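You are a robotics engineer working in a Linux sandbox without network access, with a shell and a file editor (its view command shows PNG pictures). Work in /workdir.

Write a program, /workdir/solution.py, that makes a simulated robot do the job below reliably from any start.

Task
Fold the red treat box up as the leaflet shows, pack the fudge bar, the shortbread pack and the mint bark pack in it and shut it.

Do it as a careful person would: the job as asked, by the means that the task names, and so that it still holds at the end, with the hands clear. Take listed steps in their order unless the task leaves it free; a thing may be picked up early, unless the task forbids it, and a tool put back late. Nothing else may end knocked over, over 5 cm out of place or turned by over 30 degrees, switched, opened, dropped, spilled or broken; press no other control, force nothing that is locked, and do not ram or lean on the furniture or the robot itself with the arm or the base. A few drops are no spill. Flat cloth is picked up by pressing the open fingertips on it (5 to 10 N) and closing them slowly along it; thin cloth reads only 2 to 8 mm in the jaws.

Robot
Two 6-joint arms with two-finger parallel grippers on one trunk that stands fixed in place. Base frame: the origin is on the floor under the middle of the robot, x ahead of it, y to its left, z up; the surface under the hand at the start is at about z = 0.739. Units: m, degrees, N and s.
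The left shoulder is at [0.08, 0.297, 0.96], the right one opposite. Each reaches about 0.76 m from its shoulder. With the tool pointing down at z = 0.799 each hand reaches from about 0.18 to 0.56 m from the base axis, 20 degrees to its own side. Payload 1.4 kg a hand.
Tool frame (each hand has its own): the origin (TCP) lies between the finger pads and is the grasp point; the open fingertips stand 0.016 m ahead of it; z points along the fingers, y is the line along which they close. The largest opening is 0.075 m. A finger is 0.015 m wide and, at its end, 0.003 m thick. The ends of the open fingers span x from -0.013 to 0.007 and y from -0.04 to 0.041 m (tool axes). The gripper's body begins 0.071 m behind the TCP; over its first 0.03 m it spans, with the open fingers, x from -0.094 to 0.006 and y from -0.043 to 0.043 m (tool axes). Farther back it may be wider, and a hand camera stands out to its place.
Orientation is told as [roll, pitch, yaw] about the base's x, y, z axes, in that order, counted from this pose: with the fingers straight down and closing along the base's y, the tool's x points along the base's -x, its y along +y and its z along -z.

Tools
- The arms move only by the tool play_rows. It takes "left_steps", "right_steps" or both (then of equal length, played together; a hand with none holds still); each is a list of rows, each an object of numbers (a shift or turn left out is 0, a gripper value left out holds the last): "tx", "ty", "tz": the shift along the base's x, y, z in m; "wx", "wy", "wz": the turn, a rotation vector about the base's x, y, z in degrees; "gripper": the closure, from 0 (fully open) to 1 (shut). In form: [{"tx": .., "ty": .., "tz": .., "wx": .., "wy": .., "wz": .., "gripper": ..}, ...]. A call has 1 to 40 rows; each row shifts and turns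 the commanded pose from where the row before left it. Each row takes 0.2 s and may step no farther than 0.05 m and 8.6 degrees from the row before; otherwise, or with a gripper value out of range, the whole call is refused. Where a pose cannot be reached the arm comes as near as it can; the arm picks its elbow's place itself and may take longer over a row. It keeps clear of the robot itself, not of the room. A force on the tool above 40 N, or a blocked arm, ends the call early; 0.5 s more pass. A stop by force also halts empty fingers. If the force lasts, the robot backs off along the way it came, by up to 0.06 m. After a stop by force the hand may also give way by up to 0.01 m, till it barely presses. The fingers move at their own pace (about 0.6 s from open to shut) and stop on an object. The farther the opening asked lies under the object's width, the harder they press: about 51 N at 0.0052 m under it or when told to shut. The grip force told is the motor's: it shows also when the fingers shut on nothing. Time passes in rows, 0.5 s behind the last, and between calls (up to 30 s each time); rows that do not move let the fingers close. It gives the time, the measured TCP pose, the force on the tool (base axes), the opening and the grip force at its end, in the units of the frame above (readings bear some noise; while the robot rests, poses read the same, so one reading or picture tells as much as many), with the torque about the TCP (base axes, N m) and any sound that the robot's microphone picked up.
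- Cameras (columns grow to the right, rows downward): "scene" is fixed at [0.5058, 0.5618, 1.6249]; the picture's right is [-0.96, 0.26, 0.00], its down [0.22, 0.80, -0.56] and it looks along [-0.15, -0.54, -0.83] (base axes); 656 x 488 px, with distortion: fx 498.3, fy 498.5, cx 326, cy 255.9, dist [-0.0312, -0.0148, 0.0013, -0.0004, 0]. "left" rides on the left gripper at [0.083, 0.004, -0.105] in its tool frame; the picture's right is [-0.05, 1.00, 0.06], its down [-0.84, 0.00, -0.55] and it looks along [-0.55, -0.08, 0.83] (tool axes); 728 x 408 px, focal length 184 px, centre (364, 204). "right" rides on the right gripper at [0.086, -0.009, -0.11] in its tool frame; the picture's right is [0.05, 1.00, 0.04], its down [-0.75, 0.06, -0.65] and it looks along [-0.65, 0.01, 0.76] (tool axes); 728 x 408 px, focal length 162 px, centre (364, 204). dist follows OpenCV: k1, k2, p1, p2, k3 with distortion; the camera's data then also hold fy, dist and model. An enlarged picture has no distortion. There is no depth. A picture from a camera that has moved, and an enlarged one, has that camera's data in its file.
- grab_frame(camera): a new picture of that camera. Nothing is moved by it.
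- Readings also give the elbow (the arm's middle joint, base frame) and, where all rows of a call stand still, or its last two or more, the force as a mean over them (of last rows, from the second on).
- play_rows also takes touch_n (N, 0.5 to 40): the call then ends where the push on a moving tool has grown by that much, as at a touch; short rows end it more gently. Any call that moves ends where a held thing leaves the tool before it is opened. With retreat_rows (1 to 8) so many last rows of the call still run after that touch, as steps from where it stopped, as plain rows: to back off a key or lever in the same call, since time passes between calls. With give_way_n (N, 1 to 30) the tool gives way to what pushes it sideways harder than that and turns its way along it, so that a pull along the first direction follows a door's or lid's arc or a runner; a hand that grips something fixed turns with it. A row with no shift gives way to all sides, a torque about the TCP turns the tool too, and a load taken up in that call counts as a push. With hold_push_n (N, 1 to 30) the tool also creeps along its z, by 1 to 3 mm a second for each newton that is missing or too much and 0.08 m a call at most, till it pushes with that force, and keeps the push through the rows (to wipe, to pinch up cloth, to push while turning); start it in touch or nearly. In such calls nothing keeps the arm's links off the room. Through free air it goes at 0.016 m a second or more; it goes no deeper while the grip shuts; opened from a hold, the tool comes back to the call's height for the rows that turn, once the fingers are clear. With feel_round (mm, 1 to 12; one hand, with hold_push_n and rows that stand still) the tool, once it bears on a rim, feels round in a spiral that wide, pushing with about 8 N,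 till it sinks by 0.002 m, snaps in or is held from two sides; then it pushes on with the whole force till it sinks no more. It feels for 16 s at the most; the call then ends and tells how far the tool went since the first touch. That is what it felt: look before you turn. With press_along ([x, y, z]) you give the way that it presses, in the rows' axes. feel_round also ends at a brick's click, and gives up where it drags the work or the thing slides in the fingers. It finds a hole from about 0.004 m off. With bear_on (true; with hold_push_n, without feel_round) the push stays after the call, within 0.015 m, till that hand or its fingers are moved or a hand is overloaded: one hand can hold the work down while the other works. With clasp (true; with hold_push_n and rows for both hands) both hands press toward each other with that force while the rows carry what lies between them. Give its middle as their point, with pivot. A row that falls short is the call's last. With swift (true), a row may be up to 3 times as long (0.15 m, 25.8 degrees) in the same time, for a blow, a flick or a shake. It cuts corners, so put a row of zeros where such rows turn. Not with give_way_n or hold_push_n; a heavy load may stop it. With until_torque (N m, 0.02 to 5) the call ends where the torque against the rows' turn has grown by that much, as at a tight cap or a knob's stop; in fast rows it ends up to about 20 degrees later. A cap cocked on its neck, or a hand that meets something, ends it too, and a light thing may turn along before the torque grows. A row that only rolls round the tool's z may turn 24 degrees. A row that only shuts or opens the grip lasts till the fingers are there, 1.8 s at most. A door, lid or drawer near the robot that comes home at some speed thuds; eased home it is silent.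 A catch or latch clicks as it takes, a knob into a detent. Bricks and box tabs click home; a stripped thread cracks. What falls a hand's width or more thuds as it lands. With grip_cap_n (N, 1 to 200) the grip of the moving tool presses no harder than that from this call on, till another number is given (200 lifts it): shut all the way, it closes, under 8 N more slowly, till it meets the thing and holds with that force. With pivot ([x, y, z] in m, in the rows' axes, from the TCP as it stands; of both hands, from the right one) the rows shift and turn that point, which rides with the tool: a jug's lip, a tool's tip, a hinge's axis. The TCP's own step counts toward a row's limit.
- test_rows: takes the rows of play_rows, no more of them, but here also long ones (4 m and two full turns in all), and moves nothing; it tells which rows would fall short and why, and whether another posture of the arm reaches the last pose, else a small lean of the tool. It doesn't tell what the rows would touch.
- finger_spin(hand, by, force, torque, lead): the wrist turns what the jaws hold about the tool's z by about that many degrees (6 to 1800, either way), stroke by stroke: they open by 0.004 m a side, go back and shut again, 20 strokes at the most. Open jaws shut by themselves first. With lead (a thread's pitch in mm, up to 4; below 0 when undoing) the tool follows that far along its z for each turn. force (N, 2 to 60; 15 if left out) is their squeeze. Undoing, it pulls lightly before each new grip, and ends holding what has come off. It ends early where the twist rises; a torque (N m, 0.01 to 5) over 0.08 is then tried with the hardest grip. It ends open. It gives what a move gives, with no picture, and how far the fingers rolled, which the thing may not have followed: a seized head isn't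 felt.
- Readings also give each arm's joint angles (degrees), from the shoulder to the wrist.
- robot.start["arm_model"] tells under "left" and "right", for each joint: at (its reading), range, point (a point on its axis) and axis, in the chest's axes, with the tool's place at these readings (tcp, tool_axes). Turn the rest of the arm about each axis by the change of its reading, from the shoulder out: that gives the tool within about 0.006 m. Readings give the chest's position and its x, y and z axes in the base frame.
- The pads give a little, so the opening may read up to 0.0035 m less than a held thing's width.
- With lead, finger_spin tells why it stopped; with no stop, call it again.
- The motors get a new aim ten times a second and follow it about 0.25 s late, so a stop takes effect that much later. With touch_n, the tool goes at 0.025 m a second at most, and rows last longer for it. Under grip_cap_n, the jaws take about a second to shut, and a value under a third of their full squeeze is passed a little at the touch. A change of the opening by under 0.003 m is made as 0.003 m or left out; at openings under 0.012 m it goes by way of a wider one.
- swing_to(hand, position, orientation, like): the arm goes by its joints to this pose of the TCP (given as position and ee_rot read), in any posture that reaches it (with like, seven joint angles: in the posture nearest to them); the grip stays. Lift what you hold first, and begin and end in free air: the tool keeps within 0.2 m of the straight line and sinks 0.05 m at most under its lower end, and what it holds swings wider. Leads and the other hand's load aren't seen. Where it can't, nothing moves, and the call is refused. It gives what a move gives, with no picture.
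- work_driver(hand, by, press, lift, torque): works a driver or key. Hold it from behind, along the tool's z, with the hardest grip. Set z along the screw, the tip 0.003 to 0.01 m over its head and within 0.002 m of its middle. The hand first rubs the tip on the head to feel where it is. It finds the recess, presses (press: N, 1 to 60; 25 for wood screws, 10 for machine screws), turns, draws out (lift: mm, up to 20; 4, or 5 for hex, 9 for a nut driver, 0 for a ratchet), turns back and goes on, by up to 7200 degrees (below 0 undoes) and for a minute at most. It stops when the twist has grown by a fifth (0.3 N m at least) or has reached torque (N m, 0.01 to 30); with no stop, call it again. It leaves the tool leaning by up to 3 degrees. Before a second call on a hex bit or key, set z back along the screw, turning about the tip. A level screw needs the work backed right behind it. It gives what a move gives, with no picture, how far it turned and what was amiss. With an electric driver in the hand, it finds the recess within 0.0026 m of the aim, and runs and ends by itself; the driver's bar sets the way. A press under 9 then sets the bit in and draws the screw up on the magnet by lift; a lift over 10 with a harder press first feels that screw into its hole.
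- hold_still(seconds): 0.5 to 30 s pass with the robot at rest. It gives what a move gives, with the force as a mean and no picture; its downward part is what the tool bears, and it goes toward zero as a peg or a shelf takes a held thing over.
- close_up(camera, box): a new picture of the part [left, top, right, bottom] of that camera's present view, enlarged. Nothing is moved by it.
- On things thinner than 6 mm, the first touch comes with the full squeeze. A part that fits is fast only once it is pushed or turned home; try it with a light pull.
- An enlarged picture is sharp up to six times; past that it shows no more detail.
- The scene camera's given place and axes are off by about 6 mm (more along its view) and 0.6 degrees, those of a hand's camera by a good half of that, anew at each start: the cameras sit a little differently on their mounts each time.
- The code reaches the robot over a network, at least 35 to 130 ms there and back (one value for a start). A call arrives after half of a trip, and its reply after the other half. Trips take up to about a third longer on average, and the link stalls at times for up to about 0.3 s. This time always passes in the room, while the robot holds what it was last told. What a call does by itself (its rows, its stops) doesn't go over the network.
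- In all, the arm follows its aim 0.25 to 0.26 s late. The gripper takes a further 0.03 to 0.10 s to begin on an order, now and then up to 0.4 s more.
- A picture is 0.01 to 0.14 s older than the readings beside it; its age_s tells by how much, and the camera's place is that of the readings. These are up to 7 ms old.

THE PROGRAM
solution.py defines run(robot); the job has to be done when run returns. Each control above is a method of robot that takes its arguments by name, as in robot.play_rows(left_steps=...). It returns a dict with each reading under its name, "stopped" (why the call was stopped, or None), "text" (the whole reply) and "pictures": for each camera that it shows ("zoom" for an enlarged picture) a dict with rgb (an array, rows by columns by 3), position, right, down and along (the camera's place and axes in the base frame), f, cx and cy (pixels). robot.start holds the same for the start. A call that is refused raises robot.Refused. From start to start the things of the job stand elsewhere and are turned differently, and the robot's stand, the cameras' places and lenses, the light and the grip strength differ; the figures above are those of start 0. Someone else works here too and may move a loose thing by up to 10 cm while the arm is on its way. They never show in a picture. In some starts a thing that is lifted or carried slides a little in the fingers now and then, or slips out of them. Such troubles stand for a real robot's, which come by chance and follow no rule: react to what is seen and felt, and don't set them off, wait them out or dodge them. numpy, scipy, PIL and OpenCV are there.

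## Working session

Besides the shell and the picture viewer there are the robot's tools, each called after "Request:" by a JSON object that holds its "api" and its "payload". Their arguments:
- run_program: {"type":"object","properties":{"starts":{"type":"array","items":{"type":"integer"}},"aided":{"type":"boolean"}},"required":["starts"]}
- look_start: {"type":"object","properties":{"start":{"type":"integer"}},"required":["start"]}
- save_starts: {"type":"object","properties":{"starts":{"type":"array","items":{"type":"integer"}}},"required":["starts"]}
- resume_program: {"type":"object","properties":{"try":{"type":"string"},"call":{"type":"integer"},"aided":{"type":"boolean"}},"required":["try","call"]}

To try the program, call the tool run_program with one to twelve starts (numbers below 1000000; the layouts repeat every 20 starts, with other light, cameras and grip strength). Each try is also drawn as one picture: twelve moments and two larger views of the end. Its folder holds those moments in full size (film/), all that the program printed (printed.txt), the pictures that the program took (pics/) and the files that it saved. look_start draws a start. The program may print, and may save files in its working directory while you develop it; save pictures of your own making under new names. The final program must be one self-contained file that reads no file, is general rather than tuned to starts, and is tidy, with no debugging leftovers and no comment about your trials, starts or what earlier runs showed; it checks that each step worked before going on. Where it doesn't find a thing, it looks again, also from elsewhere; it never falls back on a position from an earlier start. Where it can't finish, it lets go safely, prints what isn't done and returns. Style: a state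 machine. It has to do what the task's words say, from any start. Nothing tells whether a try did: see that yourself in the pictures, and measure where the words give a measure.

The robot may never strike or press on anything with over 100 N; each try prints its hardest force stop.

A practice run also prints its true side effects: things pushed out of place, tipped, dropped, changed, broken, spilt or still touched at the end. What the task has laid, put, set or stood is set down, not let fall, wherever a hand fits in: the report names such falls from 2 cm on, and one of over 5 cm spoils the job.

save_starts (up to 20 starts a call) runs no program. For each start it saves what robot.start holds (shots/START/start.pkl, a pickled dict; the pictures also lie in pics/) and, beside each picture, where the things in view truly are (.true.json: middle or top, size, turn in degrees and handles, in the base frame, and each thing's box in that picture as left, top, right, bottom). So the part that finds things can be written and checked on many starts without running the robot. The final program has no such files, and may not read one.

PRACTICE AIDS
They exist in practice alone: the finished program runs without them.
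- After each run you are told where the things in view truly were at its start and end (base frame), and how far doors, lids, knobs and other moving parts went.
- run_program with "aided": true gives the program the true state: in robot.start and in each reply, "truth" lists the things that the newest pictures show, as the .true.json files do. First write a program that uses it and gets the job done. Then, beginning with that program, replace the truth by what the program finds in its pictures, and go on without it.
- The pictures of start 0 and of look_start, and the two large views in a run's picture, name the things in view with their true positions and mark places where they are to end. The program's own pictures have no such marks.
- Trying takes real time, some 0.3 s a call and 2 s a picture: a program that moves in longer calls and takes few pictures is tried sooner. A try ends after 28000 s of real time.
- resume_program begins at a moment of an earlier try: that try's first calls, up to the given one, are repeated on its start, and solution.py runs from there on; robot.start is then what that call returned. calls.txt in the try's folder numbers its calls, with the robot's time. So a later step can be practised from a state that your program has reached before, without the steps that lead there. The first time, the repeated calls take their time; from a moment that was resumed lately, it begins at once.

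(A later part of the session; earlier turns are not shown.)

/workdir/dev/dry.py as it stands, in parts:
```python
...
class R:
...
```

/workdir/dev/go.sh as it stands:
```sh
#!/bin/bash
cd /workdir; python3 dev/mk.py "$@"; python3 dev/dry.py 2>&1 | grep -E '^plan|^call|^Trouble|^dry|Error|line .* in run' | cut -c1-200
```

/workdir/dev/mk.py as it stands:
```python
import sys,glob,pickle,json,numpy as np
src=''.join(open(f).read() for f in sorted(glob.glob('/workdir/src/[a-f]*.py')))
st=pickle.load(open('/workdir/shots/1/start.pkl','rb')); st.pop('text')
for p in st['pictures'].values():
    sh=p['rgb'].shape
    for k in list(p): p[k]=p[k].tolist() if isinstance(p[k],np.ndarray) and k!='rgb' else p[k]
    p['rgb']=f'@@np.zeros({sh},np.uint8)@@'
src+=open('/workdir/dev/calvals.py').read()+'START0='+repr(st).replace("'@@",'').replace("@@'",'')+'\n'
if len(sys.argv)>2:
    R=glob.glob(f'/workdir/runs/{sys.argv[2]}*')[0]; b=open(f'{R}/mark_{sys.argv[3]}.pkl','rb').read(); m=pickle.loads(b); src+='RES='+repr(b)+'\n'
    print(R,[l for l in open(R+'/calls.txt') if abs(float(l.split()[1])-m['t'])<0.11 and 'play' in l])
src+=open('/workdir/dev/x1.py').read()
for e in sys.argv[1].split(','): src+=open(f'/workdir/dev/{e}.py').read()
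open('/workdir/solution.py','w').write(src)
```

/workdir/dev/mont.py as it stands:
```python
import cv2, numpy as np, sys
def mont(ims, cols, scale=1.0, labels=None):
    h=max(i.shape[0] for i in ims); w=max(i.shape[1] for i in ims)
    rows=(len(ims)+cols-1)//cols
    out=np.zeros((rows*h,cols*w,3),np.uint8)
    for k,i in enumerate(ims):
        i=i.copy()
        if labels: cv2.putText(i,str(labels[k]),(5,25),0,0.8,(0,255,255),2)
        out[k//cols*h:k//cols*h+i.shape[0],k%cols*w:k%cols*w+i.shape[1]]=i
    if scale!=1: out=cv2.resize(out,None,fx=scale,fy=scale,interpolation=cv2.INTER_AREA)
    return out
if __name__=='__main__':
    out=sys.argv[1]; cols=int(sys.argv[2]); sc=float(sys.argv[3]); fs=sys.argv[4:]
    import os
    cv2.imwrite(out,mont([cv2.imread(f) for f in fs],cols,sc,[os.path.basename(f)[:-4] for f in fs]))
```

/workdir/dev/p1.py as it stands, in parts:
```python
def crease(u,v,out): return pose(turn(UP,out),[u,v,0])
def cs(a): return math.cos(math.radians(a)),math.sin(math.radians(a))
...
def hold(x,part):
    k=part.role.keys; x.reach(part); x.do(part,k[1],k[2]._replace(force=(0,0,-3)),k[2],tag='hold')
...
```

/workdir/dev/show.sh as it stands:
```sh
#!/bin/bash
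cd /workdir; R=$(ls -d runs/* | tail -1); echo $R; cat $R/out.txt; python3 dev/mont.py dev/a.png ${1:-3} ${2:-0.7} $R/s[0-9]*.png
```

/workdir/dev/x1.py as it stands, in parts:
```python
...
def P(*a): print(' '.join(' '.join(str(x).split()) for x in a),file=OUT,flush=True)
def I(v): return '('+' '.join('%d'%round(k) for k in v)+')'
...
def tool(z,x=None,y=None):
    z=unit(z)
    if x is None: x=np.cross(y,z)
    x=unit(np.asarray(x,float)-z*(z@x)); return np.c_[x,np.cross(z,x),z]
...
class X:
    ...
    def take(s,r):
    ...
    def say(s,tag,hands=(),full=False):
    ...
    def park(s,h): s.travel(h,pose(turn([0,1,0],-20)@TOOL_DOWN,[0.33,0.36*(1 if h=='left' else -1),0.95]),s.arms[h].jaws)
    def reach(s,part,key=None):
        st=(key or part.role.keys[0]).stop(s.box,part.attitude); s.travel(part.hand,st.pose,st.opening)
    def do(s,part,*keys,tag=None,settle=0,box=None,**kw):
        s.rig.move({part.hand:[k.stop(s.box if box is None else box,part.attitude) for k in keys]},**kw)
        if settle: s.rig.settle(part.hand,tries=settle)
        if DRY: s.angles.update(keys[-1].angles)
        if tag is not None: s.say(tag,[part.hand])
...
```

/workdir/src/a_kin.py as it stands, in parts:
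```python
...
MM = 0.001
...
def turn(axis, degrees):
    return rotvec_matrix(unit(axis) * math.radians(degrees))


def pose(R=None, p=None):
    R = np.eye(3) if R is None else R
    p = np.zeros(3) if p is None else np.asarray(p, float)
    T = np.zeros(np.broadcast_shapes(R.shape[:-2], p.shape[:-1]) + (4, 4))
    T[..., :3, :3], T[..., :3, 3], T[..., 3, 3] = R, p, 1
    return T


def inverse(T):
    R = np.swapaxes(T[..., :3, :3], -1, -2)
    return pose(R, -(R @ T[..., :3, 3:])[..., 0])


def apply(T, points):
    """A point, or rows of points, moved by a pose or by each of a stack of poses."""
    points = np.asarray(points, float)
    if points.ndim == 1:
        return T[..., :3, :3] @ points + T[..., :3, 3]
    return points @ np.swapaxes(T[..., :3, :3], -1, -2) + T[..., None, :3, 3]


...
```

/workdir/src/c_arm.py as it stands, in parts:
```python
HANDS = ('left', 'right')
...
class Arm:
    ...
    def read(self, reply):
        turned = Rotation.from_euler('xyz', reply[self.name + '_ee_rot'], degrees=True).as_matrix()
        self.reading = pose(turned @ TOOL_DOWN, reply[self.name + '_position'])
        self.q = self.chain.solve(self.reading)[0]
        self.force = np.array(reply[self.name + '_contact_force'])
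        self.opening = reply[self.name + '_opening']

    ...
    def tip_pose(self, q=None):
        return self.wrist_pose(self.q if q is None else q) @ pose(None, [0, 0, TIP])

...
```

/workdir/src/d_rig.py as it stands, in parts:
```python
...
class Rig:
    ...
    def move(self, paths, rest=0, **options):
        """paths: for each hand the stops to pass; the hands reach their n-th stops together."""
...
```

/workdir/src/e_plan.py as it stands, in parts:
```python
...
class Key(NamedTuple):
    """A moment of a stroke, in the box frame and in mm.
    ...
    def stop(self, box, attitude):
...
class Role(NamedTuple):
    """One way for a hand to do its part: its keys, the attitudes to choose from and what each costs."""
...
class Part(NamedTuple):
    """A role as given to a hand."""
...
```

View /workdir/dev/a.png

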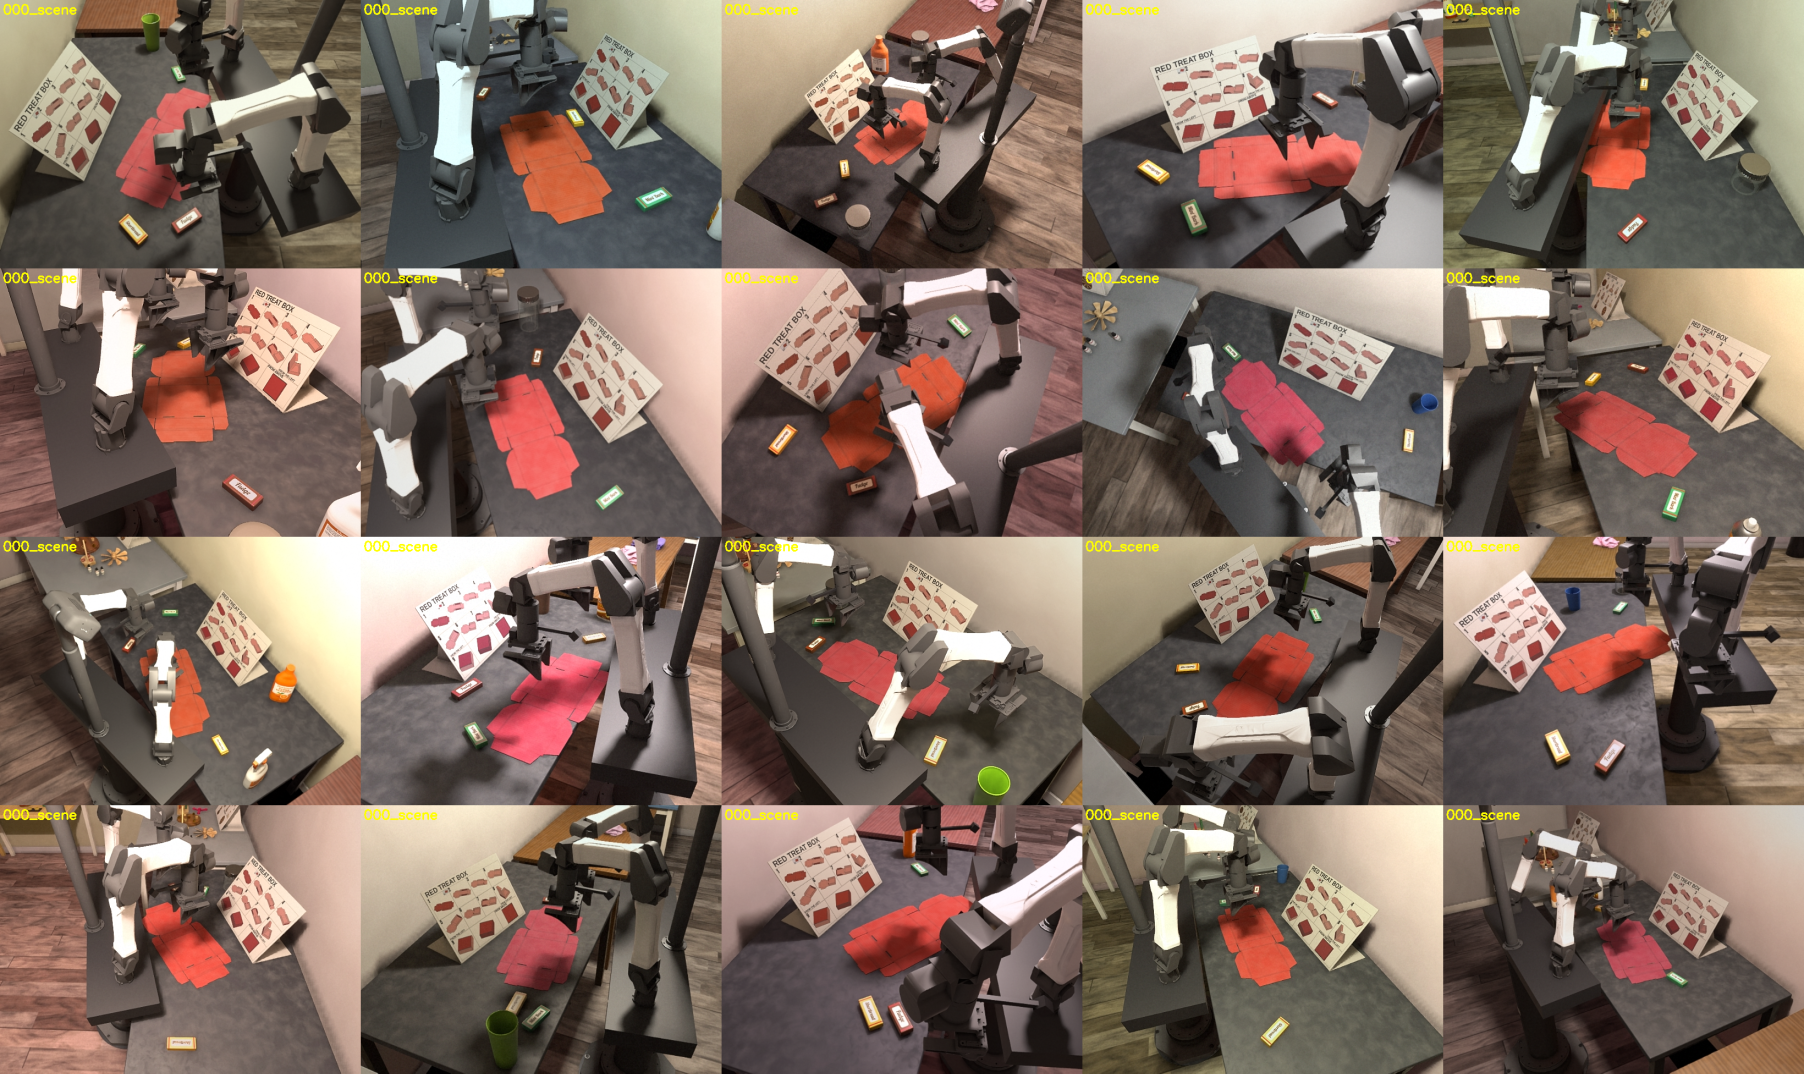

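Request:
{"api": "run_program", "payload": {"starts": [1], "aided": true}}

```text
start 1: the program crashed; ended at 54 s after 21 calls; force stops 0; side effects: none; picture: runs/024_start1/film.png
truly, at the start (base frame, m): red treat box middle [0.365, 0.037, 0.74], turned -179.0 degrees; fudge bar middle [0.206, 0.441, 0.749], turned -117.0 degrees; red treat box inside top [0.365, 0.035, 0.742], turned -179.0 degrees; shortbread pack middle [0.525, 0.138, 0.748], turned -92.0 degrees; mint bark pack middle [0.586, -0.322, 0.748], turned 9.0 degrees; red treat box wall top middle [0.363, 0.181, 0.74], turned to -0.0 degrees (shut 90.0, open 0.0); red treat box front wall middle [0.363, 0.153, 0.74], turned to -0.0 degrees (shut 90.0, open 0.0); red treat box inner wall middle [0.362, 0.208, 0.74], turned to 0.0 degrees (shut 90.0, open 0.0); red treat box right front ear middle [0.252, 0.153, 0.74], turned to -0.0 degrees (shut 90.0, open 0.0); red treat box left front ear middle [0.474, 0.156, 0.74], turned to -0.0 degrees (shut 90.0, open 0.0); red treat box right back ear middle [0.255, -0.081, 0.74], turned to 0.0 degrees (shut 90.0, open 0.0); red treat box right side middle [0.253, 0.035, 0.74], turned to 0.0 degrees (shut 90.0, open 0.0); red treat box back wall middle [0.366, -0.08, 0.74], turned to -0.0 degrees (shut 90.0, open 0.0); red treat box left side middle [0.476, 0.038, 0.74], turned to 0.0 degrees (shut 90.0, open 0.0); red treat box right lid wing middle [0.267, -0.195, 0.74], turned to 0.0 degrees (shut 90.0, open 0.0); red treat box lid middle [0.368, -0.191, 0.74], turned to 0.0 degrees (shut 90.0, open 0.0)
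truly, at the end (base frame, m): red treat box middle [0.383, -0.036, 0.74], turned -176.0 degrees; fudge bar middle [0.206, 0.441, 0.749], turned -117.0 degrees; red treat box inside top [0.383, -0.038, 0.742], turned -176.0 degrees; shortbread pack middle [0.528, 0.138, 0.748], turned -89.0 degrees; mint bark pack middle [0.586, -0.322, 0.748], turned 9.0 degrees; red treat box lid flap middle [0.404, -0.369, 0.74], turned to 0.0 degrees (shut 90.0, open 0.0); red treat box right lid wing middle [0.297, -0.273, 0.74], turned to 0.0 degrees (shut 90.0, open 0.0); red treat box lid middle [0.397, -0.263, 0.74], turned to -0.0 degrees (shut 90.0, open 0.0); red treat box left lid wing middle [0.499, -0.26, 0.74], turned to 0.0 degrees (shut 90.0, open 0.0); red treat box right back ear middle [0.279, -0.159, 0.74], turned to 0.0 degrees (shut 90.0, open 0.0); red treat box back wall middle [0.39, -0.152, 0.74], turned to 0.0 degrees (shut 90.0, open 0.0); red treat box inner wall middle [0.371, 0.135, 0.74], turned to 0.0 degrees (shut 90.0, open 0.0); red treat box wall top middle [0.373, 0.108, 0.74], turned to 0.0 degrees (shut 90.0, open 0.0); red treat box left back ear middle [0.501, -0.145, 0.74], turned to 0.0 degrees (shut 90.0, open 0.0); red treat box front wall middle [0.375, 0.08, 0.74], turned to 0.0 degrees (shut 90.0, open 0.0); red treat box right front ear middle [0.264, 0.074, 0.74], turned to 0.0 degrees (shut 90.0, open 0.0)
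truly, parts that move: red treat box wall top turns from 90 (shut) to 0 (open) degrees: -0 at the start, -0 to -0 on the way, 0 at the end; red treat box front wall turns from 90 (shut) to 0 (open) degrees: -0 at the start, -0 to -0 on the way, 0 at the end; red treat box inner wall turns from 90 (shut) to 0 (open) degrees: 0 at the start, 0 to 0 on the way, 0 at the end; red treat box right front ear turns from 90 (shut) to 0 (open) degrees: -0 at the start, -0 to -0 on the way, 0 at the end; red treat box left front ear turns from 90 (shut) to 0 (open) degrees: -0 at the start, -0 to -0 on the way, 0 at the end; red treat box right back ear turns from 90 (shut) to 0 (open) degrees: 0 at the start, 0 to 0 on the way, 0 at the end; red treat box right side turns from 90 (shut) to 0 (open) degrees: 0 at the start, 0 to 0 on the way, 0 at the end; red treat box back wall turns from 90 (shut) to 0 (open) degrees: -0 at the start, -0 to -0 on the way, 0 at the end
Traceback (most recent call last):
  File "solution.py", line 826, in run
    pinch(x,'side+',crease(86.5,-20,0),49)
    ~~~~~^^^^^^^^^^^^^^^^^^^^^^^^^^^^^^^^^
  File "solution.py", line 789, in pinch
    work,=x.duet([Role([down[0],down[-1],up[-1],free[-1]],R,np.tile([0,2,2,8,8],2),(name,))])
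          ~~~~~~^^^^^^^^^^^^^^^^^^^^^^^^^^^^^^^^^^^^^^^^^^^^^^^^^^^^^^^^^^^^^^^^^^^^^^^^^^^^^
  File "solution.py", line 752, in duet
    try: r=s.planner.duet(w,h) if h else [s.planner.solo(w,hands)]
                                          ~~~~~~~~~~~~~~^^^^^^^^^
  File "solution.py", line 621, in solo
    raise Trouble('no hand can do this from where it stands')
<run_path>.Trouble: no hand can do this from where it stands
```

```bash
cd /workdir; dev/show.sh 3 0.6
```

```text
runs/024_start1
start box(365 37 -179)
plan 0.1s left at(-11 135 70) z(0 0 -100) x(87 50 0) -0.0;
press L(6 68 0) e(6 -2 -2) F(5 -3 15) o59.8/0N box(365 37 -179)
dragged L(12 78 5) e(24 -57 3) F(5 -11 22) o59.0/0N box(365 37 -179)
free L(-9 117 64) e(-4 -3 -6) F(0 0 -3) o60.1/0N box(370 22 -179)
plan 0.1s right at(-22 163 70) z(0 0 -100) x(50 -87 0) -0.0;
press R(6 72 0) e(6 2 -1) F(1 0 14) o59.8/0N box(370 22 -179)
dragged R(2 87 0) e(12 -22 -1) F(-3 -7 12) o60.1/0N box(378 -31 -176)
free R(-9 101 68) e(-1 -3 -2) F(1 -1 -3) o60.1/0N box(380 -37 -176)
plan 0.0s right at(-68 -20 70) z(0 -28 -96) x(0 96 -28) -8.0;
pinch R(-98 -19 -4) e(3 1 -4) F(-6 -3 24) o70.8/12N box(381 -37 -176) side-=2
up R(-77 -18 3) e(19 2 -13) F(2 2 29) o49.1/0N box(382 -37 -176) side-=0
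free R(-109 -22 79) e(-4 -2 3) F(11 6 1) box(383 -36 -176)
plan why left (68 -20 2) [0 2 2 2] [ -5. 2. 11. 318.]
plan why right (68 -20 2) [5 0 5 5] [ 23. -8. 76. 314.][ WARN:0@0.008] global loadsave.cpp:275 findDecoder imread_('runs/024_start1/s[0-9]*.png'): can't open/read file: check file path/integrity
Traceback (most recent call last):
  File "/workdir/dev/mont.py", line 15, in <module>
    cv2.imwrite(out,mont([cv2.imread(f) for f in fs],cols,sc,[os.path.basename(f)[:-4] for f in fs]))
                    ~~~~^^^^^^^^^^^^^^^^^^^^^^^^^^^^^^^^^^^^^^^^^^^^^^^^^^^^^^^^^^^^^^^^^^^^^^^^^^^^
  File "/workdir/dev/mont.py", line 3, in mont
    h=max(i.shape[0] for i in ims); w=max(i.shape[1] for i in ims)
  File "/workdir/dev/mont.py", line 3, in <genexpr>
    h=max(i.shape[0] for i in ims); w=max(i.shape[1] for i in ims)
          ^^^^^^^
AttributeError: 'NoneType' object has no attribute 'shape'
```

```bash
cd /workdir
cat > dev/show.sh <<'E'
#!/bin/bash
cd /workdir; R=$(ls -d runs/* | tail -1); echo $R; cat $R/out.txt; ls $R/s[0-9]*.png >/dev/null 2>&1 && python3 dev/mont.py dev/a.png ${1:-3} ${2:-0.7} $R/s[0-9]*.png; true
E
cat > dev/e11.py <<'E'

def run(robot):
    x=X(robot); x.say('start')
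    for h in HANDS: x.park(h)
    name='side-'; C=crease(-86.5,-35,180); L=49; Rc=C[:3,:3]; inward=-Rc[:,0]
    hd=Part('right',tool([-13,-35,-97],x=[51,-85,13]),Role([Key((40,40,75)),Key((40,40,10)),Key((40,40,2),force=(-3,0,-25),speed=0.02)],None),0,None)
    hold(x,hd)
    for lean,tilt,N,w,fast in ((0,-4,11,75,0),(0,-4,11,75,1),(12,-4,11,75,1),(-12,-4,11,75,1),(0,5,11,75,1),(0,15,11,75,1),(0,0,11,0,1),(0,0,7,75,1),(0,0,15,75,1)):
        def key(xx,z,f=(0,0),speed=0.03): return Key(apply(C,[xx,0,z]),w,Rc@[f[0],0,f[1]],turn(-Rc[:,1],tilt),inward,{},speed)
        wk=Part('left',turn(Rc[:,0],lean)@tool([0,0,-1],x=[0,-1,0]),None,0,None)
        x.reach(wk,key(L+9,25)); x.do(wk,key(L+9,6),key(L+9,-1.5,(0,-7),0.02),key(L,-1.5,(-5,-7),0.015),key(L,-1.5,(-N,-5)))
        a=x.arms['left']
        def st():
            x.take(x.rig.reply); T=inverse(x.box)@a.tip_pose(); p=T[:3,3]*1000-T[:3,1]*np.sign(T[0,1])*w/2
            return '%.1f %.1f F%s a=%.1f |'%(p[0],p[2],I((x.box[:3,:3].T@a.force)[::2]),x.angles[name])
        o=[st()]
        for th in ((4,8,8,8,12,16) if not fast else (16,16)):
            x.do(wk,key(L*cs(th)[0],L*cs(th)[1]-1.5,(-N*cs(th)[0],-N*cs(th)[1]+1))); o.append(st())
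        P(lean,tilt,N,w,':',*o)
        x.do(wk,key(L+9,25))
    x.say('end')
E
dev/go.sh p1,e11
```

```text
call 7 room 20.4 deg arms 8 trunk 54
call 8 room 20.1 deg arms 9 trunk 54
call 16 room 19.6 deg arms 9 trunk 54
  File "/workdir/solution.py", line 829, in run
Trouble: no IK [ 36.9  84.2  13.8  92.   98.4 -54.1]
```

```bash
cd /workdir; sed -i 's/(12,-4,11,75,1),(-12,-4,11,75,1)/(12,0,11,75,1),(-12,0,11,75,1)/; s/crease(-86.5,-35,180)/crease(-86.5,-60,180)/' dev/e11.py; dev/go.sh p1,e11
```

```text
dry ok
```

Request:
{"api": "run_program", "payload": {"starts": [1], "aided": true}}

```text
start 1: the program crashed; ended at 29 s after 16 calls; force stops 1, the hardest at 54 N; side effects: treat box is still touched; treat box left side is still touched; treat shortbread is still touched; picture: runs/025_start1/film.png
truly, at the start (base frame, m): red treat box middle [0.365, 0.037, 0.74], turned -179.0 degrees; fudge bar middle [0.206, 0.441, 0.749], turned -117.0 degrees; red treat box inside top [0.365, 0.035, 0.742], turned -179.0 degrees; shortbread pack middle [0.525, 0.138, 0.748], turned -92.0 degrees; mint bark pack middle [0.586, -0.322, 0.748], turned 9.0 degrees; red treat box wall top middle [0.363, 0.181, 0.74], turned to -0.0 degrees (shut 90.0, open 0.0); red treat box front wall middle [0.363, 0.153, 0.74], turned to -0.0 degrees (shut 90.0, open 0.0); red treat box inner wall middle [0.362, 0.208, 0.74], turned to 0.0 degrees (shut 90.0, open 0.0); red treat box right front ear middle [0.252, 0.153, 0.74], turned to -0.0 degrees (shut 90.0, open 0.0); red treat box left front ear middle [0.474, 0.156, 0.74], turned to -0.0 degrees (shut 90.0, open 0.0); red treat box right back ear middle [0.255, -0.081, 0.74], turned to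 0.0 degrees (shut 90.0, open 0.0); red treat box right side middle [0.253, 0.035, 0.74], turned to 0.0 degrees (shut 90.0, open 0.0); red treat box back wall middle [0.366, -0.08, 0.74], turned to -0.0 degrees (shut 90.0, open 0.0); red treat box left side middle [0.476, 0.038, 0.74], turned to 0.0 degrees (shut 90.0, open 0.0); red treat box right lid wing middle [0.267, -0.195, 0.74], turned to 0.0 degrees (shut 90.0, open 0.0); red treat box lid middle [0.368, -0.191, 0.74], turned to 0.0 degrees (shut 90.0, open 0.0)
truly, at the end (base frame, m): red treat box middle [0.365, 0.037, 0.74], turned -179.0 degrees; red treat box inside top [0.365, 0.036, 0.742], turned -179.0 degrees; shortbread pack middle [0.495, 0.138, 0.762], turned -74.0 degrees; mint bark pack middle [0.586, -0.322, 0.748], turned 9.0 degrees; red treat box left side middle [0.476, 0.039, 0.74], turned to -0.0 degrees (shut 90.0, open 0.0); red treat box left front ear middle [0.474, 0.157, 0.74], turned to 0.0 degrees (shut 90.0, open 0.0); red treat box right side middle [0.254, 0.035, 0.74], turned to 0.0 degrees (shut 90.0, open 0.0); red treat box back wall middle [0.367, -0.079, 0.74], turned to 0.0 degrees (shut 90.0, open 0.0); red treat box right back ear middle [0.256, -0.08, 0.74], turned to 0.0 degrees (shut 90.0, open 0.0); red treat box front wall middle [0.363, 0.154, 0.74], turned to 0.0 degrees (shut 90.0, open 0.0); red treat box wall top middle [0.363, 0.181, 0.74], turned to -0.0 degrees (shut 90.0, open 0.0); red treat box inner wall middle [0.362, 0.209, 0.74], turned to -0.0 degrees (shut 90.0, open 0.0); red treat box left back ear middle [0.478, -0.076, 0.74], turned to 0.5 degrees (shut 90.0, open 0.0); red treat box right front ear middle [0.252, 0.153, 0.74], turned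 to -0.0 degrees (shut 90.0, open 0.0); red treat box lid middle [0.369, -0.19, 0.74], turned to -0.0 degrees (shut 90.0, open 0.0); red treat box right lid wing middle [0.268, -0.195, 0.74], turned to 0.0 degrees (shut 90.0, open 0.0)
truly, parts that move: red treat box wall top turns from 90 (shut) to 0 (open) degrees: -0 at the start, -0 to -0 on the way, -0 at the end; red treat box front wall turns from 90 (shut) to 0 (open) degrees: -0 at the start, -0 to -0 on the way, 0 at the end; red treat box inner wall turns from 90 (shut) to 0 (open) degrees: 0 at the start, 0 to 0 on the way, -0 at the end; red treat box right front ear turns from 90 (shut) to 0 (open) degrees: -0 at the start, -0 to -0 on the way, -0 at the end; red treat box left front ear turns from 90 (shut) to 0 (open) degrees: -0 at the start, -0 to -0 on the way, 0 at the end; red treat box right back ear turns from 90 (shut) to 0 (open) degrees: 0 at the start, 0 to 0 on the way, 0 at the end; red treat box right side turns from 90 (shut) to 0 (open) degrees: 0 at the start, 0 to 0 on the way, 0 at the end; red treat box back wall turns from 90 (shut) to 0 (open) degrees: -0 at the start, -0 to -0 on the way, 0 at the end
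Traceback (most recent call last):
  File "solution.py", line 836, in run
    x.do(wk,key(L*cs(th)[0],L*cs(th)[1]-1.5,(-N*cs(th)[0],-N*cs(th)[1]+1))); o.append(st())
    ~~~~^^^^^^^^^^^^^^^^^^^^^^^^^^^^^^^^^^^^^^^^^^^^^^^^^^^^^^^^^^^^^^^^^^^
  File "solution.py", line 746, in do
    s.rig.move({part.hand:[k.stop(s.box if box is None else box,part.attitude) for k in keys]},**kw)
    ~~~~~~~~~~^^^^^^^^^^^^^^^^^^^^^^^^^^^^^^^^^^^^^^^^^^^^^^^^^^^^^^^^^^^^^^^^^^^^^^^^^^^^^^^^^^^^^^
  File "solution.py", line 404, in move
    self.play(tracks, rest, **options)
    ~~~~~~~~~^^^^^^^^^^^^^^^^^^^^^^^^^
  File "solution.py", line 432, in play
    self.send({hand: rows[hand] + [{'tx': 0.0}] * rest for hand in rows}, **options)
    ~~~~~~~~~^^^^^^^^^^^^^^^^^^^^^^^^^^^^^^^^^^^^^^^^^^^^^^^^^^^^^^^^^^^^^^^^^^^^^^^
  File "solution.py", line 446, in send
    raise Trouble('a hand fell short of its path')
<run_path>.Trouble: a hand fell short of its path
```

```bash
cd /workdir; dev/show.sh 3 0.6
```

```text
runs/025_start1
start box(365 37 -179)
hold R(47 47 -3) e(7 7 -5) F(5 0 29) box(365 37 -179)
0 -4 11 75 : -138.5 13.1 F(-4 15) a=0.0 | -126.8 14.8 F(-1 3) a=0.0 | -98.7 1.1 F(-9 3) a=-0.0 | -98.5 0.3 F(3 7) a=-0.0 | -98.5 0.5 F(0 6) a=-0.0 | -98.5 1.0 F(-9 4) a=-0.0 | -98.5 1.0 F(-8 3) a=-0.0 |
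NOTE 28.8 ['stopped in row 2 (left hand): the force on the tool passed its limit at 54 N (the readings are from after the stop); the commanded pose is now the measured one']
```

```bash
cd /workdir; sed -i 's/crease(-86.5,-60,180)/crease(-86.5,-25,180)/; s/(40,40,/(40,72,/g' dev/e11.py; sed -i 's/    def obstacles(s): return \[\(.*\)\]$/    def obstacles(s): return [\1]+[Block(T,mm(51,21,10)) for T in s.packs.values()]/' dev/x1.py; dev/go.sh p1,e11
```

```text
dry ok
```

Request:
{"api": "run_program", "payload": {"starts": [1], "aided": true}}

```text
start 1: the program crashed; ended at 85 s after 50 calls; force stops 1, the hardest at 40 N; side effects: treat box is still touched; picture: runs/026_start1/film.png
truly, at the start (base frame, m): red treat box middle [0.365, 0.037, 0.74], turned -179.0 degrees; fudge bar middle [0.206, 0.441, 0.749], turned -117.0 degrees; red treat box inside top [0.365, 0.035, 0.742], turned -179.0 degrees; shortbread pack middle [0.525, 0.138, 0.748], turned -92.0 degrees; mint bark pack middle [0.586, -0.322, 0.748], turned 9.0 degrees; red treat box wall top middle [0.363, 0.181, 0.74], turned to -0.0 degrees (shut 90.0, open 0.0); red treat box front wall middle [0.363, 0.153, 0.74], turned to -0.0 degrees (shut 90.0, open 0.0); red treat box inner wall middle [0.362, 0.208, 0.74], turned to 0.0 degrees (shut 90.0, open 0.0); red treat box right front ear middle [0.252, 0.153, 0.74], turned to -0.0 degrees (shut 90.0, open 0.0); red treat box left front ear middle [0.474, 0.156, 0.74], turned to -0.0 degrees (shut 90.0, open 0.0); red treat box right back ear middle [0.255, -0.081, 0.74], turned to 0.0 degrees (shut 90.0, open 0.0); red treat box right side middle [0.253, 0.035, 0.74], turned to 0.0 degrees (shut 90.0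, open 0.0); red treat box back wall middle [0.366, -0.08, 0.74], turned to -0.0 degrees (shut 90.0, open 0.0); red treat box left side middle [0.476, 0.038, 0.74], turned to 0.0 degrees (shut 90.0, open 0.0); red treat box right lid wing middle [0.267, -0.195, 0.74], turned to 0.0 degrees (shut 90.0, open 0.0); red treat box lid middle [0.368, -0.191, 0.74], turned to 0.0 degrees (shut 90.0, open 0.0)
truly, at the end (base frame, m): red treat box middle [0.369, 0.039, 0.74], turned -179.0 degrees; red treat box inside top [0.369, 0.038, 0.742], turned -179.0 degrees; shortbread pack middle [0.525, 0.138, 0.748], turned -92.0 degrees; mint bark pack middle [0.586, -0.322, 0.748], turned 9.0 degrees; red treat box left side middle [0.48, 0.041, 0.741], turned to 0.9 degrees (shut 90.0, open 0.0); red treat box back wall middle [0.371, -0.077, 0.74], turned to 0.0 degrees (shut 90.0, open 0.0); red treat box right back ear middle [0.26, -0.079, 0.74], turned to 0.0 degrees (shut 90.0, open 0.0); red treat box left front ear middle [0.478, 0.159, 0.741], turned to 0.0 degrees (shut 90.0, open 0.0); red treat box right side middle [0.258, 0.037, 0.74], turned to 0.0 degrees (shut 90.0, open 0.0); red treat box front wall middle [0.367, 0.155, 0.74], turned to 0.0 degrees (shut 90.0, open 0.0); red treat box left back ear middle [0.482, -0.074, 0.741], turned to 0.0 degrees (shut 90.0, open 0.0); red treat box lid middle [0.373, -0.188, 0.74], turned to -0.0 degrees (shut 90.0, open 0.0); red treat box wall top middle [0.366, 0.183, 0.74], turned to -0.0 degrees (shut 90.0, open 0.0); red treat box right lid wing middle [0.272, -0.193, 0.74], turned to 0.0 degrees (shut 90.0, open 0.0); red treat box inner wall middle [0.366, 0.211, 0.74], turned to -0.0 degrees (shut 90.0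, open 0.0); red treat box right front ear middle [0.256, 0.154, 0.74], turned to 0.0 degrees (shut 90.0, open 0.0)
truly, parts that move: red treat box wall top turns from 90 (shut) to 0 (open) degrees: -0 at the start, -0 to -0 on the way, -0 at the end; red treat box front wall turns from 90 (shut) to 0 (open) degrees: -0 at the start, -0 to -0 on the way, 0 at the end; red treat box inner wall turns from 90 (shut) to 0 (open) degrees: 0 at the start, 0 to 0 on the way, -0 at the end; red treat box right front ear turns from 90 (shut) to 0 (open) degrees: -0 at the start, -0 to -0 on the way, 0 at the end; red treat box left front ear turns from 90 (shut) to 0 (open) degrees: -0 at the start, -0 to -0 on the way, 0 at the end; red treat box right back ear turns from 90 (shut) to 0 (open) degrees: 0 at the start, 0 to 0 on the way, 0 at the end; red treat box right side turns from 90 (shut) to 0 (open) degrees: 0 at the start, 0 to 0 on the way, 0 at the end; red treat box back wall turns from 90 (shut) to 0 (open) degrees: -0 at the start, -0 to -0 on the way, 0 at the end
Traceback (most recent call last):
  File "solution.py", line 829, in run
    x.reach(wk,key(L+9,25)); x.do(wk,key(L+9,6),key(L+9,-1.5,(0,-7),0.02),key(L,-1.5,(-5,-7),0.015),key(L,-1.5,(-N,-5)))
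                             ~~~~^^^^^^^^^^^^^^^^^^^^^^^^^^^^^^^^^^^^^^^^^^^^^^^^^^^^^^^^^^^^^^^^^^^^^^^^^^^^^^^^^^^^^^^
  File "solution.py", line 746, in do
    s.rig.move({part.hand:[k.stop(s.box if box is None else box,part.attitude) for k in keys]},**kw)
    ~~~~~~~~~~^^^^^^^^^^^^^^^^^^^^^^^^^^^^^^^^^^^^^^^^^^^^^^^^^^^^^^^^^^^^^^^^^^^^^^^^^^^^^^^^^^^^^^
  File "solution.py", line 404, in move
    self.play(tracks, rest, **options)
    ~~~~~~~~~^^^^^^^^^^^^^^^^^^^^^^^^^
  File "solution.py", line 432, in play
    self.send({hand: rows[hand] + [{'tx': 0.0}] * rest for hand in rows}, **options)
    ~~~~~~~~~^^^^^^^^^^^^^^^^^^^^^^^^^^^^^^^^^^^^^^^^^^^^^^^^^^^^^^^^^^^^^^^^^^^^^^^
  File "solution.py", line 446, in send
    raise Trouble('a hand fell short of its path')
<run_path>.Trouble: a hand fell short of its path
```

```bash
cd /workdir; dev/show.sh 3 0.6
```

```text
runs/026_start1
start box(365 37 -179)
hold R(47 79 -3) e(7 7 -5) F(5 0 30) box(365 37 -179)
0 -4 11 75 : -133.3 -3.7 F(-9 10) a=0.0 | -132.2 -2.2 F(-2 0) a=0.0 | -131.9 -2.0 F(-15 1) a=-0.0 | -131.8 -2.5 F(-4 2) a=-0.0 | -131.8 -2.5 F(-6 2) a=-0.0 | -131.8 -2.0 F(-14 1) a=-0.0 | -131.7 -2.0 F(-15 -1) a=-0.0 |
0 -4 11 75 : -133.9 -3.8 F(-14 9) a=0.9 | -132.2 -2.1 F(-8 0) a=0.9 | -131.7 -2.5 F(-12 2) a=0.9 |
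12 0 11 75 : -136.8 0.7 F(-8 11) a=0.8 | -131.9 1.2 F(-11 1) a=0.6 | -131.8 1.0 F(-7 3) a=0.6 |
-12 0 11 75 : -135.0 0.8 F(-11 13) a=0.9 | -131.4 1.9 F(-8 0) a=0.8 | -131.2 1.5 F(-8 3) a=0.8 |
0 5 11 75 : -137.0 6.4 F(-11 13) a=0.0 | -120.4 4.4 F(-10 3) a=0.0 | -110.5 1.4 F(-6 7) a=0.0 |
0 15 11 75 : -132.7 16.9 F(-8 20) a=0.0 | -132.3 19.1 F(-10 8) a=0.0 | -132.5 18.9 F(-5 9) a=0.0 |
0 0 11 0 : -134.2 -3.9 F(-11 9) a=0.0 | -134.3 -1.7 F(-13 0) a=-0.0 | -133.8 -2.7 F(2 2) a=-0.0 |
0 0 7 75 : -136.4 -0.6 F(-10 10) a=1.0 | -133.0 1.0 F(-13 -2) a=0.9 | -132.9 0.7 F(-6 0) a=0.9 |
NOTE 85.0 ['stopped in row 7 (left hand): the force on the tool passed its limit at 40 N (the readings are from after the stop); the commanded pose is now the measured one']
```

```bash
cd /workdir
cat > dev/e11.py <<'E'

def trial(x,hand,name,C,L,R,tilt,Pin=6,cap=11,press=24,top=13):
    Rc=C[:3,:3]; out=Rc[:,0]; d=68-L; a=x.arms[hand]; a0=x.angles[name]; B=x.box.copy()
    def key(z,f=(0,0),tilt=tilt,speed=0.03,w=75): return Key(apply(C,[-d,0,z]),w,Rc@[f[0],0,f[1]],turn(-Rc[:,1],tilt),out,{},speed)
    wk=Part(hand,R,None,0,None)
    def st():
        x.take(x.rig.reply); T=inverse(pose(Rc,C[:3,3]*MM))@inverse(x.box)@a.tip_pose(); y=T[:3,1]*np.sign(T[0,1]); p=T[:3,3]*1000-y*a.opening*500
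        return 't%.1f d%.0f z%.0f o%.1f/%.0f a%.0f|'%(math.degrees(math.asin(y[2])),-p[0],p[2],a.opening*1000,x.rig.reply[hand+'_gripper_force'],x.angles[name])
    def go(*ks,w=None,**kw): x.rig.move({hand:[k.stop(x.box,R)._replace(**({'opening':w*MM} if w else {})) for k in ks]},**kw)
    try:
        x.reach(wk,key(20)); x.do(wk,key(8),settle=2); go(key(1.5,(0,-3),speed=0.02),key(1.5,(0,-press)),key(1.5,(-Pin,-press))); o=[st()]
        go(key(1.5,(-Pin,-press),w=68),w=56,grip_cap_n=cap,rest=4); o.append(st())
        go(key(1.5,(-Pin,-press),tilt=top*0.72-2.5,w=68),w=56,rest=1); o.append(st())
        go(key(1.5,(0,-press),tilt=top*0.72-2.5),key(1.5,(0,0),tilt=top*0.72-2.5),key(20))
    except Trouble as e: o=[str(e)]; go(key(20))
    P(name,tilt,':',*o,I((x.box[:2,3]-B[:2,3])*1000))
def run(robot):
    x=X(robot); x.say('start')
    for h in HANDS: x.park(h)
    for t in (-1,-2,-3,-4,-5,-6): trial(x,'left','side-',crease(-86.5,0,180),49,tool([0,0,-1],x=[0,-1,0]),t)
    x.park('left')
    for t in (-1,-2,-3,-4,-5,-6): trial(x,'right','wing-',crease(-82.2,240,180),40.6,tool([0,0,-1],x=[0,1,0]),t)
    for t in (-1,-2,-3,-4,-5,-6): trial(x,'right','flap',crease(0,313.8,90),40.2,tool([0,0,-1],x=[1,0,0]),t)
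    x.park('right')
    x.say('end')
E
dev/go.sh p1,e11
```

```text
dry ok
```

Request:
{"api": "run_program", "payload": {"starts": [1], "aided": true}}

```text
start 1: the program crashed; ended at 75 s after 47 calls; force stops 0; side effects: treat box is still touched; picture: runs/027_start1/film.png
truly, at the start (base frame, m): red treat box middle [0.365, 0.037, 0.74], turned -179.0 degrees; fudge bar middle [0.206, 0.441, 0.749], turned -117.0 degrees; red treat box inside top [0.365, 0.035, 0.742], turned -179.0 degrees; shortbread pack middle [0.525, 0.138, 0.748], turned -92.0 degrees; mint bark pack middle [0.586, -0.322, 0.748], turned 9.0 degrees; red treat box wall top middle [0.363, 0.181, 0.74], turned to -0.0 degrees (shut 90.0, open 0.0); red treat box front wall middle [0.363, 0.153, 0.74], turned to -0.0 degrees (shut 90.0, open 0.0); red treat box inner wall middle [0.362, 0.208, 0.74], turned to 0.0 degrees (shut 90.0, open 0.0); red treat box right front ear middle [0.252, 0.153, 0.74], turned to -0.0 degrees (shut 90.0, open 0.0); red treat box left front ear middle [0.474, 0.156, 0.74], turned to -0.0 degrees (shut 90.0, open 0.0); red treat box right back ear middle [0.255, -0.081, 0.74], turned to 0.0 degrees (shut 90.0, open 0.0); red treat box right side middle [0.253, 0.035, 0.74], turned to 0.0 degrees (shut 90.0, open 0.0); red treat box back wall middle [0.366, -0.08, 0.74], turned to -0.0 degrees (shut 90.0, open 0.0); red treat box left side middle [0.476, 0.038, 0.74], turned to 0.0 degrees (shut 90.0, open 0.0); red treat box right lid wing middle [0.267, -0.195, 0.74], turned to 0.0 degrees (shut 90.0, open 0.0); red treat box lid middle [0.368, -0.191, 0.74], turned to 0.0 degrees (shut 90.0, open 0.0)
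truly, at the end (base frame, m): red treat box middle [0.366, 0.037, 0.74], turned -180.0 degrees; fudge bar middle [0.206, 0.441, 0.749], turned -117.0 degrees; red treat box inside top [0.366, 0.035, 0.742], turned -180.0 degrees; shortbread pack middle [0.525, 0.138, 0.748], turned -92.0 degrees; mint bark pack middle [0.586, -0.322, 0.748], turned 9.0 degrees; red treat box left side middle [0.477, 0.037, 0.74], turned to 0.1 degrees (shut 90.0, open 0.0); red treat box left back ear middle [0.478, -0.078, 0.74], turned to 0.1 degrees (shut 90.0, open 0.0); red treat box left front ear middle [0.476, 0.155, 0.74], turned to 0.0 degrees (shut 90.0, open 0.0); red treat box back wall middle [0.367, -0.08, 0.74], turned to 0.0 degrees (shut 90.0, open 0.0); red treat box front wall middle [0.365, 0.153, 0.74], turned to 0.0 degrees (shut 90.0, open 0.0); red treat box wall top middle [0.365, 0.181, 0.74], turned to -0.0 degrees (shut 90.0, open 0.0); red treat box inner wall middle [0.365, 0.208, 0.74], turned to -0.0 degrees (shut 90.0, open 0.0); red treat box right side middle [0.255, 0.036, 0.74], turned to 0.0 degrees (shut 90.0, open 0.0); treat box leaflet middle [0.679, 0.13, 0.871], turned -88.0 degrees; red treat box left lid wing middle [0.469, -0.193, 0.74], turned to 0.0 degrees (shut 90.0, open 0.0); red treat box lid flap middle [0.368, -0.297, 0.74], turned to 0.0 degrees (shut 90.0, open 0.0)
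truly, parts that move: red treat box wall top turns from 90 (shut) to 0 (open) degrees: -0 at the start, -0 to -0 on the way, -0 at the end; red treat box front wall turns from 90 (shut) to 0 (open) degrees: -0 at the start, -0 to -0 on the way, 0 at the end; red treat box inner wall turns from 90 (shut) to 0 (open) degrees: 0 at the start, 0 to 0 on the way, -0 at the end; red treat box right front ear turns from 90 (shut) to 0 (open) degrees: -0 at the start, -0 to -0 on the way, -0 at the end; red treat box left front ear turns from 90 (shut) to 0 (open) degrees: -0 at the start, -0 to -0 on the way, 0 at the end; red treat box right back ear turns from 90 (shut) to 0 (open) degrees: 0 at the start, 0 to 0 on the way, 0 at the end; red treat box right side turns from 90 (shut) to 0 (open) degrees: 0 at the start, 0 to 0 on the way, 0 at the end; red treat box back wall turns from 90 (shut) to 0 (open) degrees: -0 at the start, -0 to 0.1 on the way, 0 at the end
Traceback (most recent call last):
  File "solution.py", line 832, in trial
    go(key(1.5,(0,-press),tilt=top*0.72-2.5),key(1.5,(0,0),tilt=top*0.72-2.5),key(20))
    ~~^^^^^^^^^^^^^^^^^^^^^^^^^^^^^^^^^^^^^^^^^^^^^^^^^^^^^^^^^^^^^^^^^^^^^^^^^^^^^^^^
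  File "solution.py", line 827, in go
    def go(*ks,w=None,**kw): x.rig.move({hand:[k.stop(x.box,R)._replace(**({'opening':w*MM} if w else {})) for k in ks]},**kw)
                             ~~~~~~~~~~^^^^^^^^^^^^^^^^^^^^^^^^^^^^^^^^^^^^^^^^^^^^^^^^^^^^^^^^^^^^^^^^^^^^^^^^^^^^^^^^^^^^^^^
  File "solution.py", line 402, in move
    raise Trouble(f'the {hand} hand cannot reach {np.round(stop.pose[:3, 3], 3).tolist()}')
<run_path>.Trouble: the left hand cannot reach [0.471, 0.037, 0.756]

During handling of the above exception, another exception occurred:

Traceback (most recent call last):
  File "solution.py", line 838, in run
    for t in (-1,-2,-3,-4,-5,-6): trial(x,'left','side-',crease(-86.5,0,180),49,tool([0,0,-1],x=[0,-1,0]),t)
                                  ~~~~~^^^^^^^^^^^^^^^^^^^^^^^^^^^^^^^^^^^^^^^^^^^^^^^^^^^^^^^^^^^^^^^^^^^^^
  File "solution.py", line 833, in trial
    except Trouble as e: o=[str(e)]; go(key(20))
                                     ~~^^^^^^^^^
  File "solution.py", line 827, in go
    def go(*ks,w=None,**kw): x.rig.move({hand:[k.stop(x.box,R)._replace(**({'opening':w*MM} if w else {})) for k in ks]},**kw)
                             ~~~~~~~~~~^^^^^^^^^^^^^^^^^^^^^^^^^^^^^^^^^^^^^^^^^^^^^^^^^^^^^^^^^^^^^^^^^^^^^^^^^^^^^^^^^^^^^^^
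  File "solution.py", line 402, in move
    raise Trouble(f'the {hand} hand cannot reach {np.round(stop.pose[:3, 3], 3).tolist()}')
<run_path>.Trouble: the left hand cannot reach [0.471, 0.037, 0.756]
```

```bash
cd /workdir; dev/show.sh 3 0.6
```

```text
runs/027_start1
start box(365 37 -179)
side- -1 : t-2.1 d26 z-4 o74.6/0 a0| t-2.0 d27 z-4 o70.0/12 a1| t4.5 d27 z-3 o69.5/9 a11| (0 0)
side- -2 : t-3.1 d26 z-4 o73.9/0 a0| t-2.7 d26 z-3 o69.7/15 a1| t4.5 d27 z-3 o69.3/12 a12| (0 0)
side- -3 : t-3.3 d25 z-3 o74.8/0 a0| t-2.8 d25 z-4 o68.6/7 a1| t4.7 d26 z-3 o68.2/11 a12| (1 0)
side- -4 : t-4.5 d26 z-3 o74.8/0 a0| t-3.5 d20 z-4 o63.4/14 a0| t5.2 d21 z-3 o62.7/12 a12| (0 0)
side- -5 : t-5.2 d25 z-1 o74.8/0 a0| t-3.7 d16 z-3 o60.1/11 a0| t5.6 d18 z-3 o59.6/8 a12| (0 0)
```

```bash
cd /workdir
python3 - <<'E'
s=open('dev/e11.py').read()
s=s[:s.index('def run')]+'''def run(robot):
    x=X(robot); x.say('start')
    for h in HANDS: x.park(h)
    for l in (-30,-15,15,30): trial(x,'right','wing-',crease(-82.2,240,180),40.6,turn([1,0,0],l)@tool([0,0,-1],x=[0,1,0]),-3,tag=l)
    for t in (-1,-3,-5,-7): trial(x,'right','flap',crease(0,313.8,90),40.2,tool([0,0,-1],x=[1,0,0]),t)
    for l in (-15,15,30,45): trial(x,'right','flap',crease(0,313.8,90),40.2,turn([0,1,0],l)@tool([0,0,-1],x=[1,0,0]),-3,tag=l)
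    x.park('right')
    x.say('end')
'''
s=s.replace("top=13):","top=13,tag=0):").replace("P(name,tilt,':'","P(name,tilt,tag,'xz%.1f'%R[2,0],':'")
open('dev/e11.py','w').write(s)
E
dev/go.sh p1,e11
```

```text
call 87 room 23.1 deg arms 530 trunk -20
call 88 room 23.1 deg arms 529 trunk -20
call 89 room 24.0 deg arms 516 trunk -15
call 90 room 23.3 deg arms 519 trunk -20
call 95 room 8.8 deg arms 530 trunk -47
call 96 room 8.8 deg arms 527 trunk -47
call 97 room 9.4 deg arms 507 trunk -43
call 98 room 8.7 deg arms 512 trunk -46
dry ok
```

```bash
cd /workdir; sed -i 's/for l in (-15,15,30,45): trial(x,.right.,.flap.,crease(0,313.8,90)/for l in (-15,15,30): trial(x,"right","flap",crease(-40,313.8,90)/' dev/e11.py; dev/go.sh p1,e11
```

```text
dry ok
```

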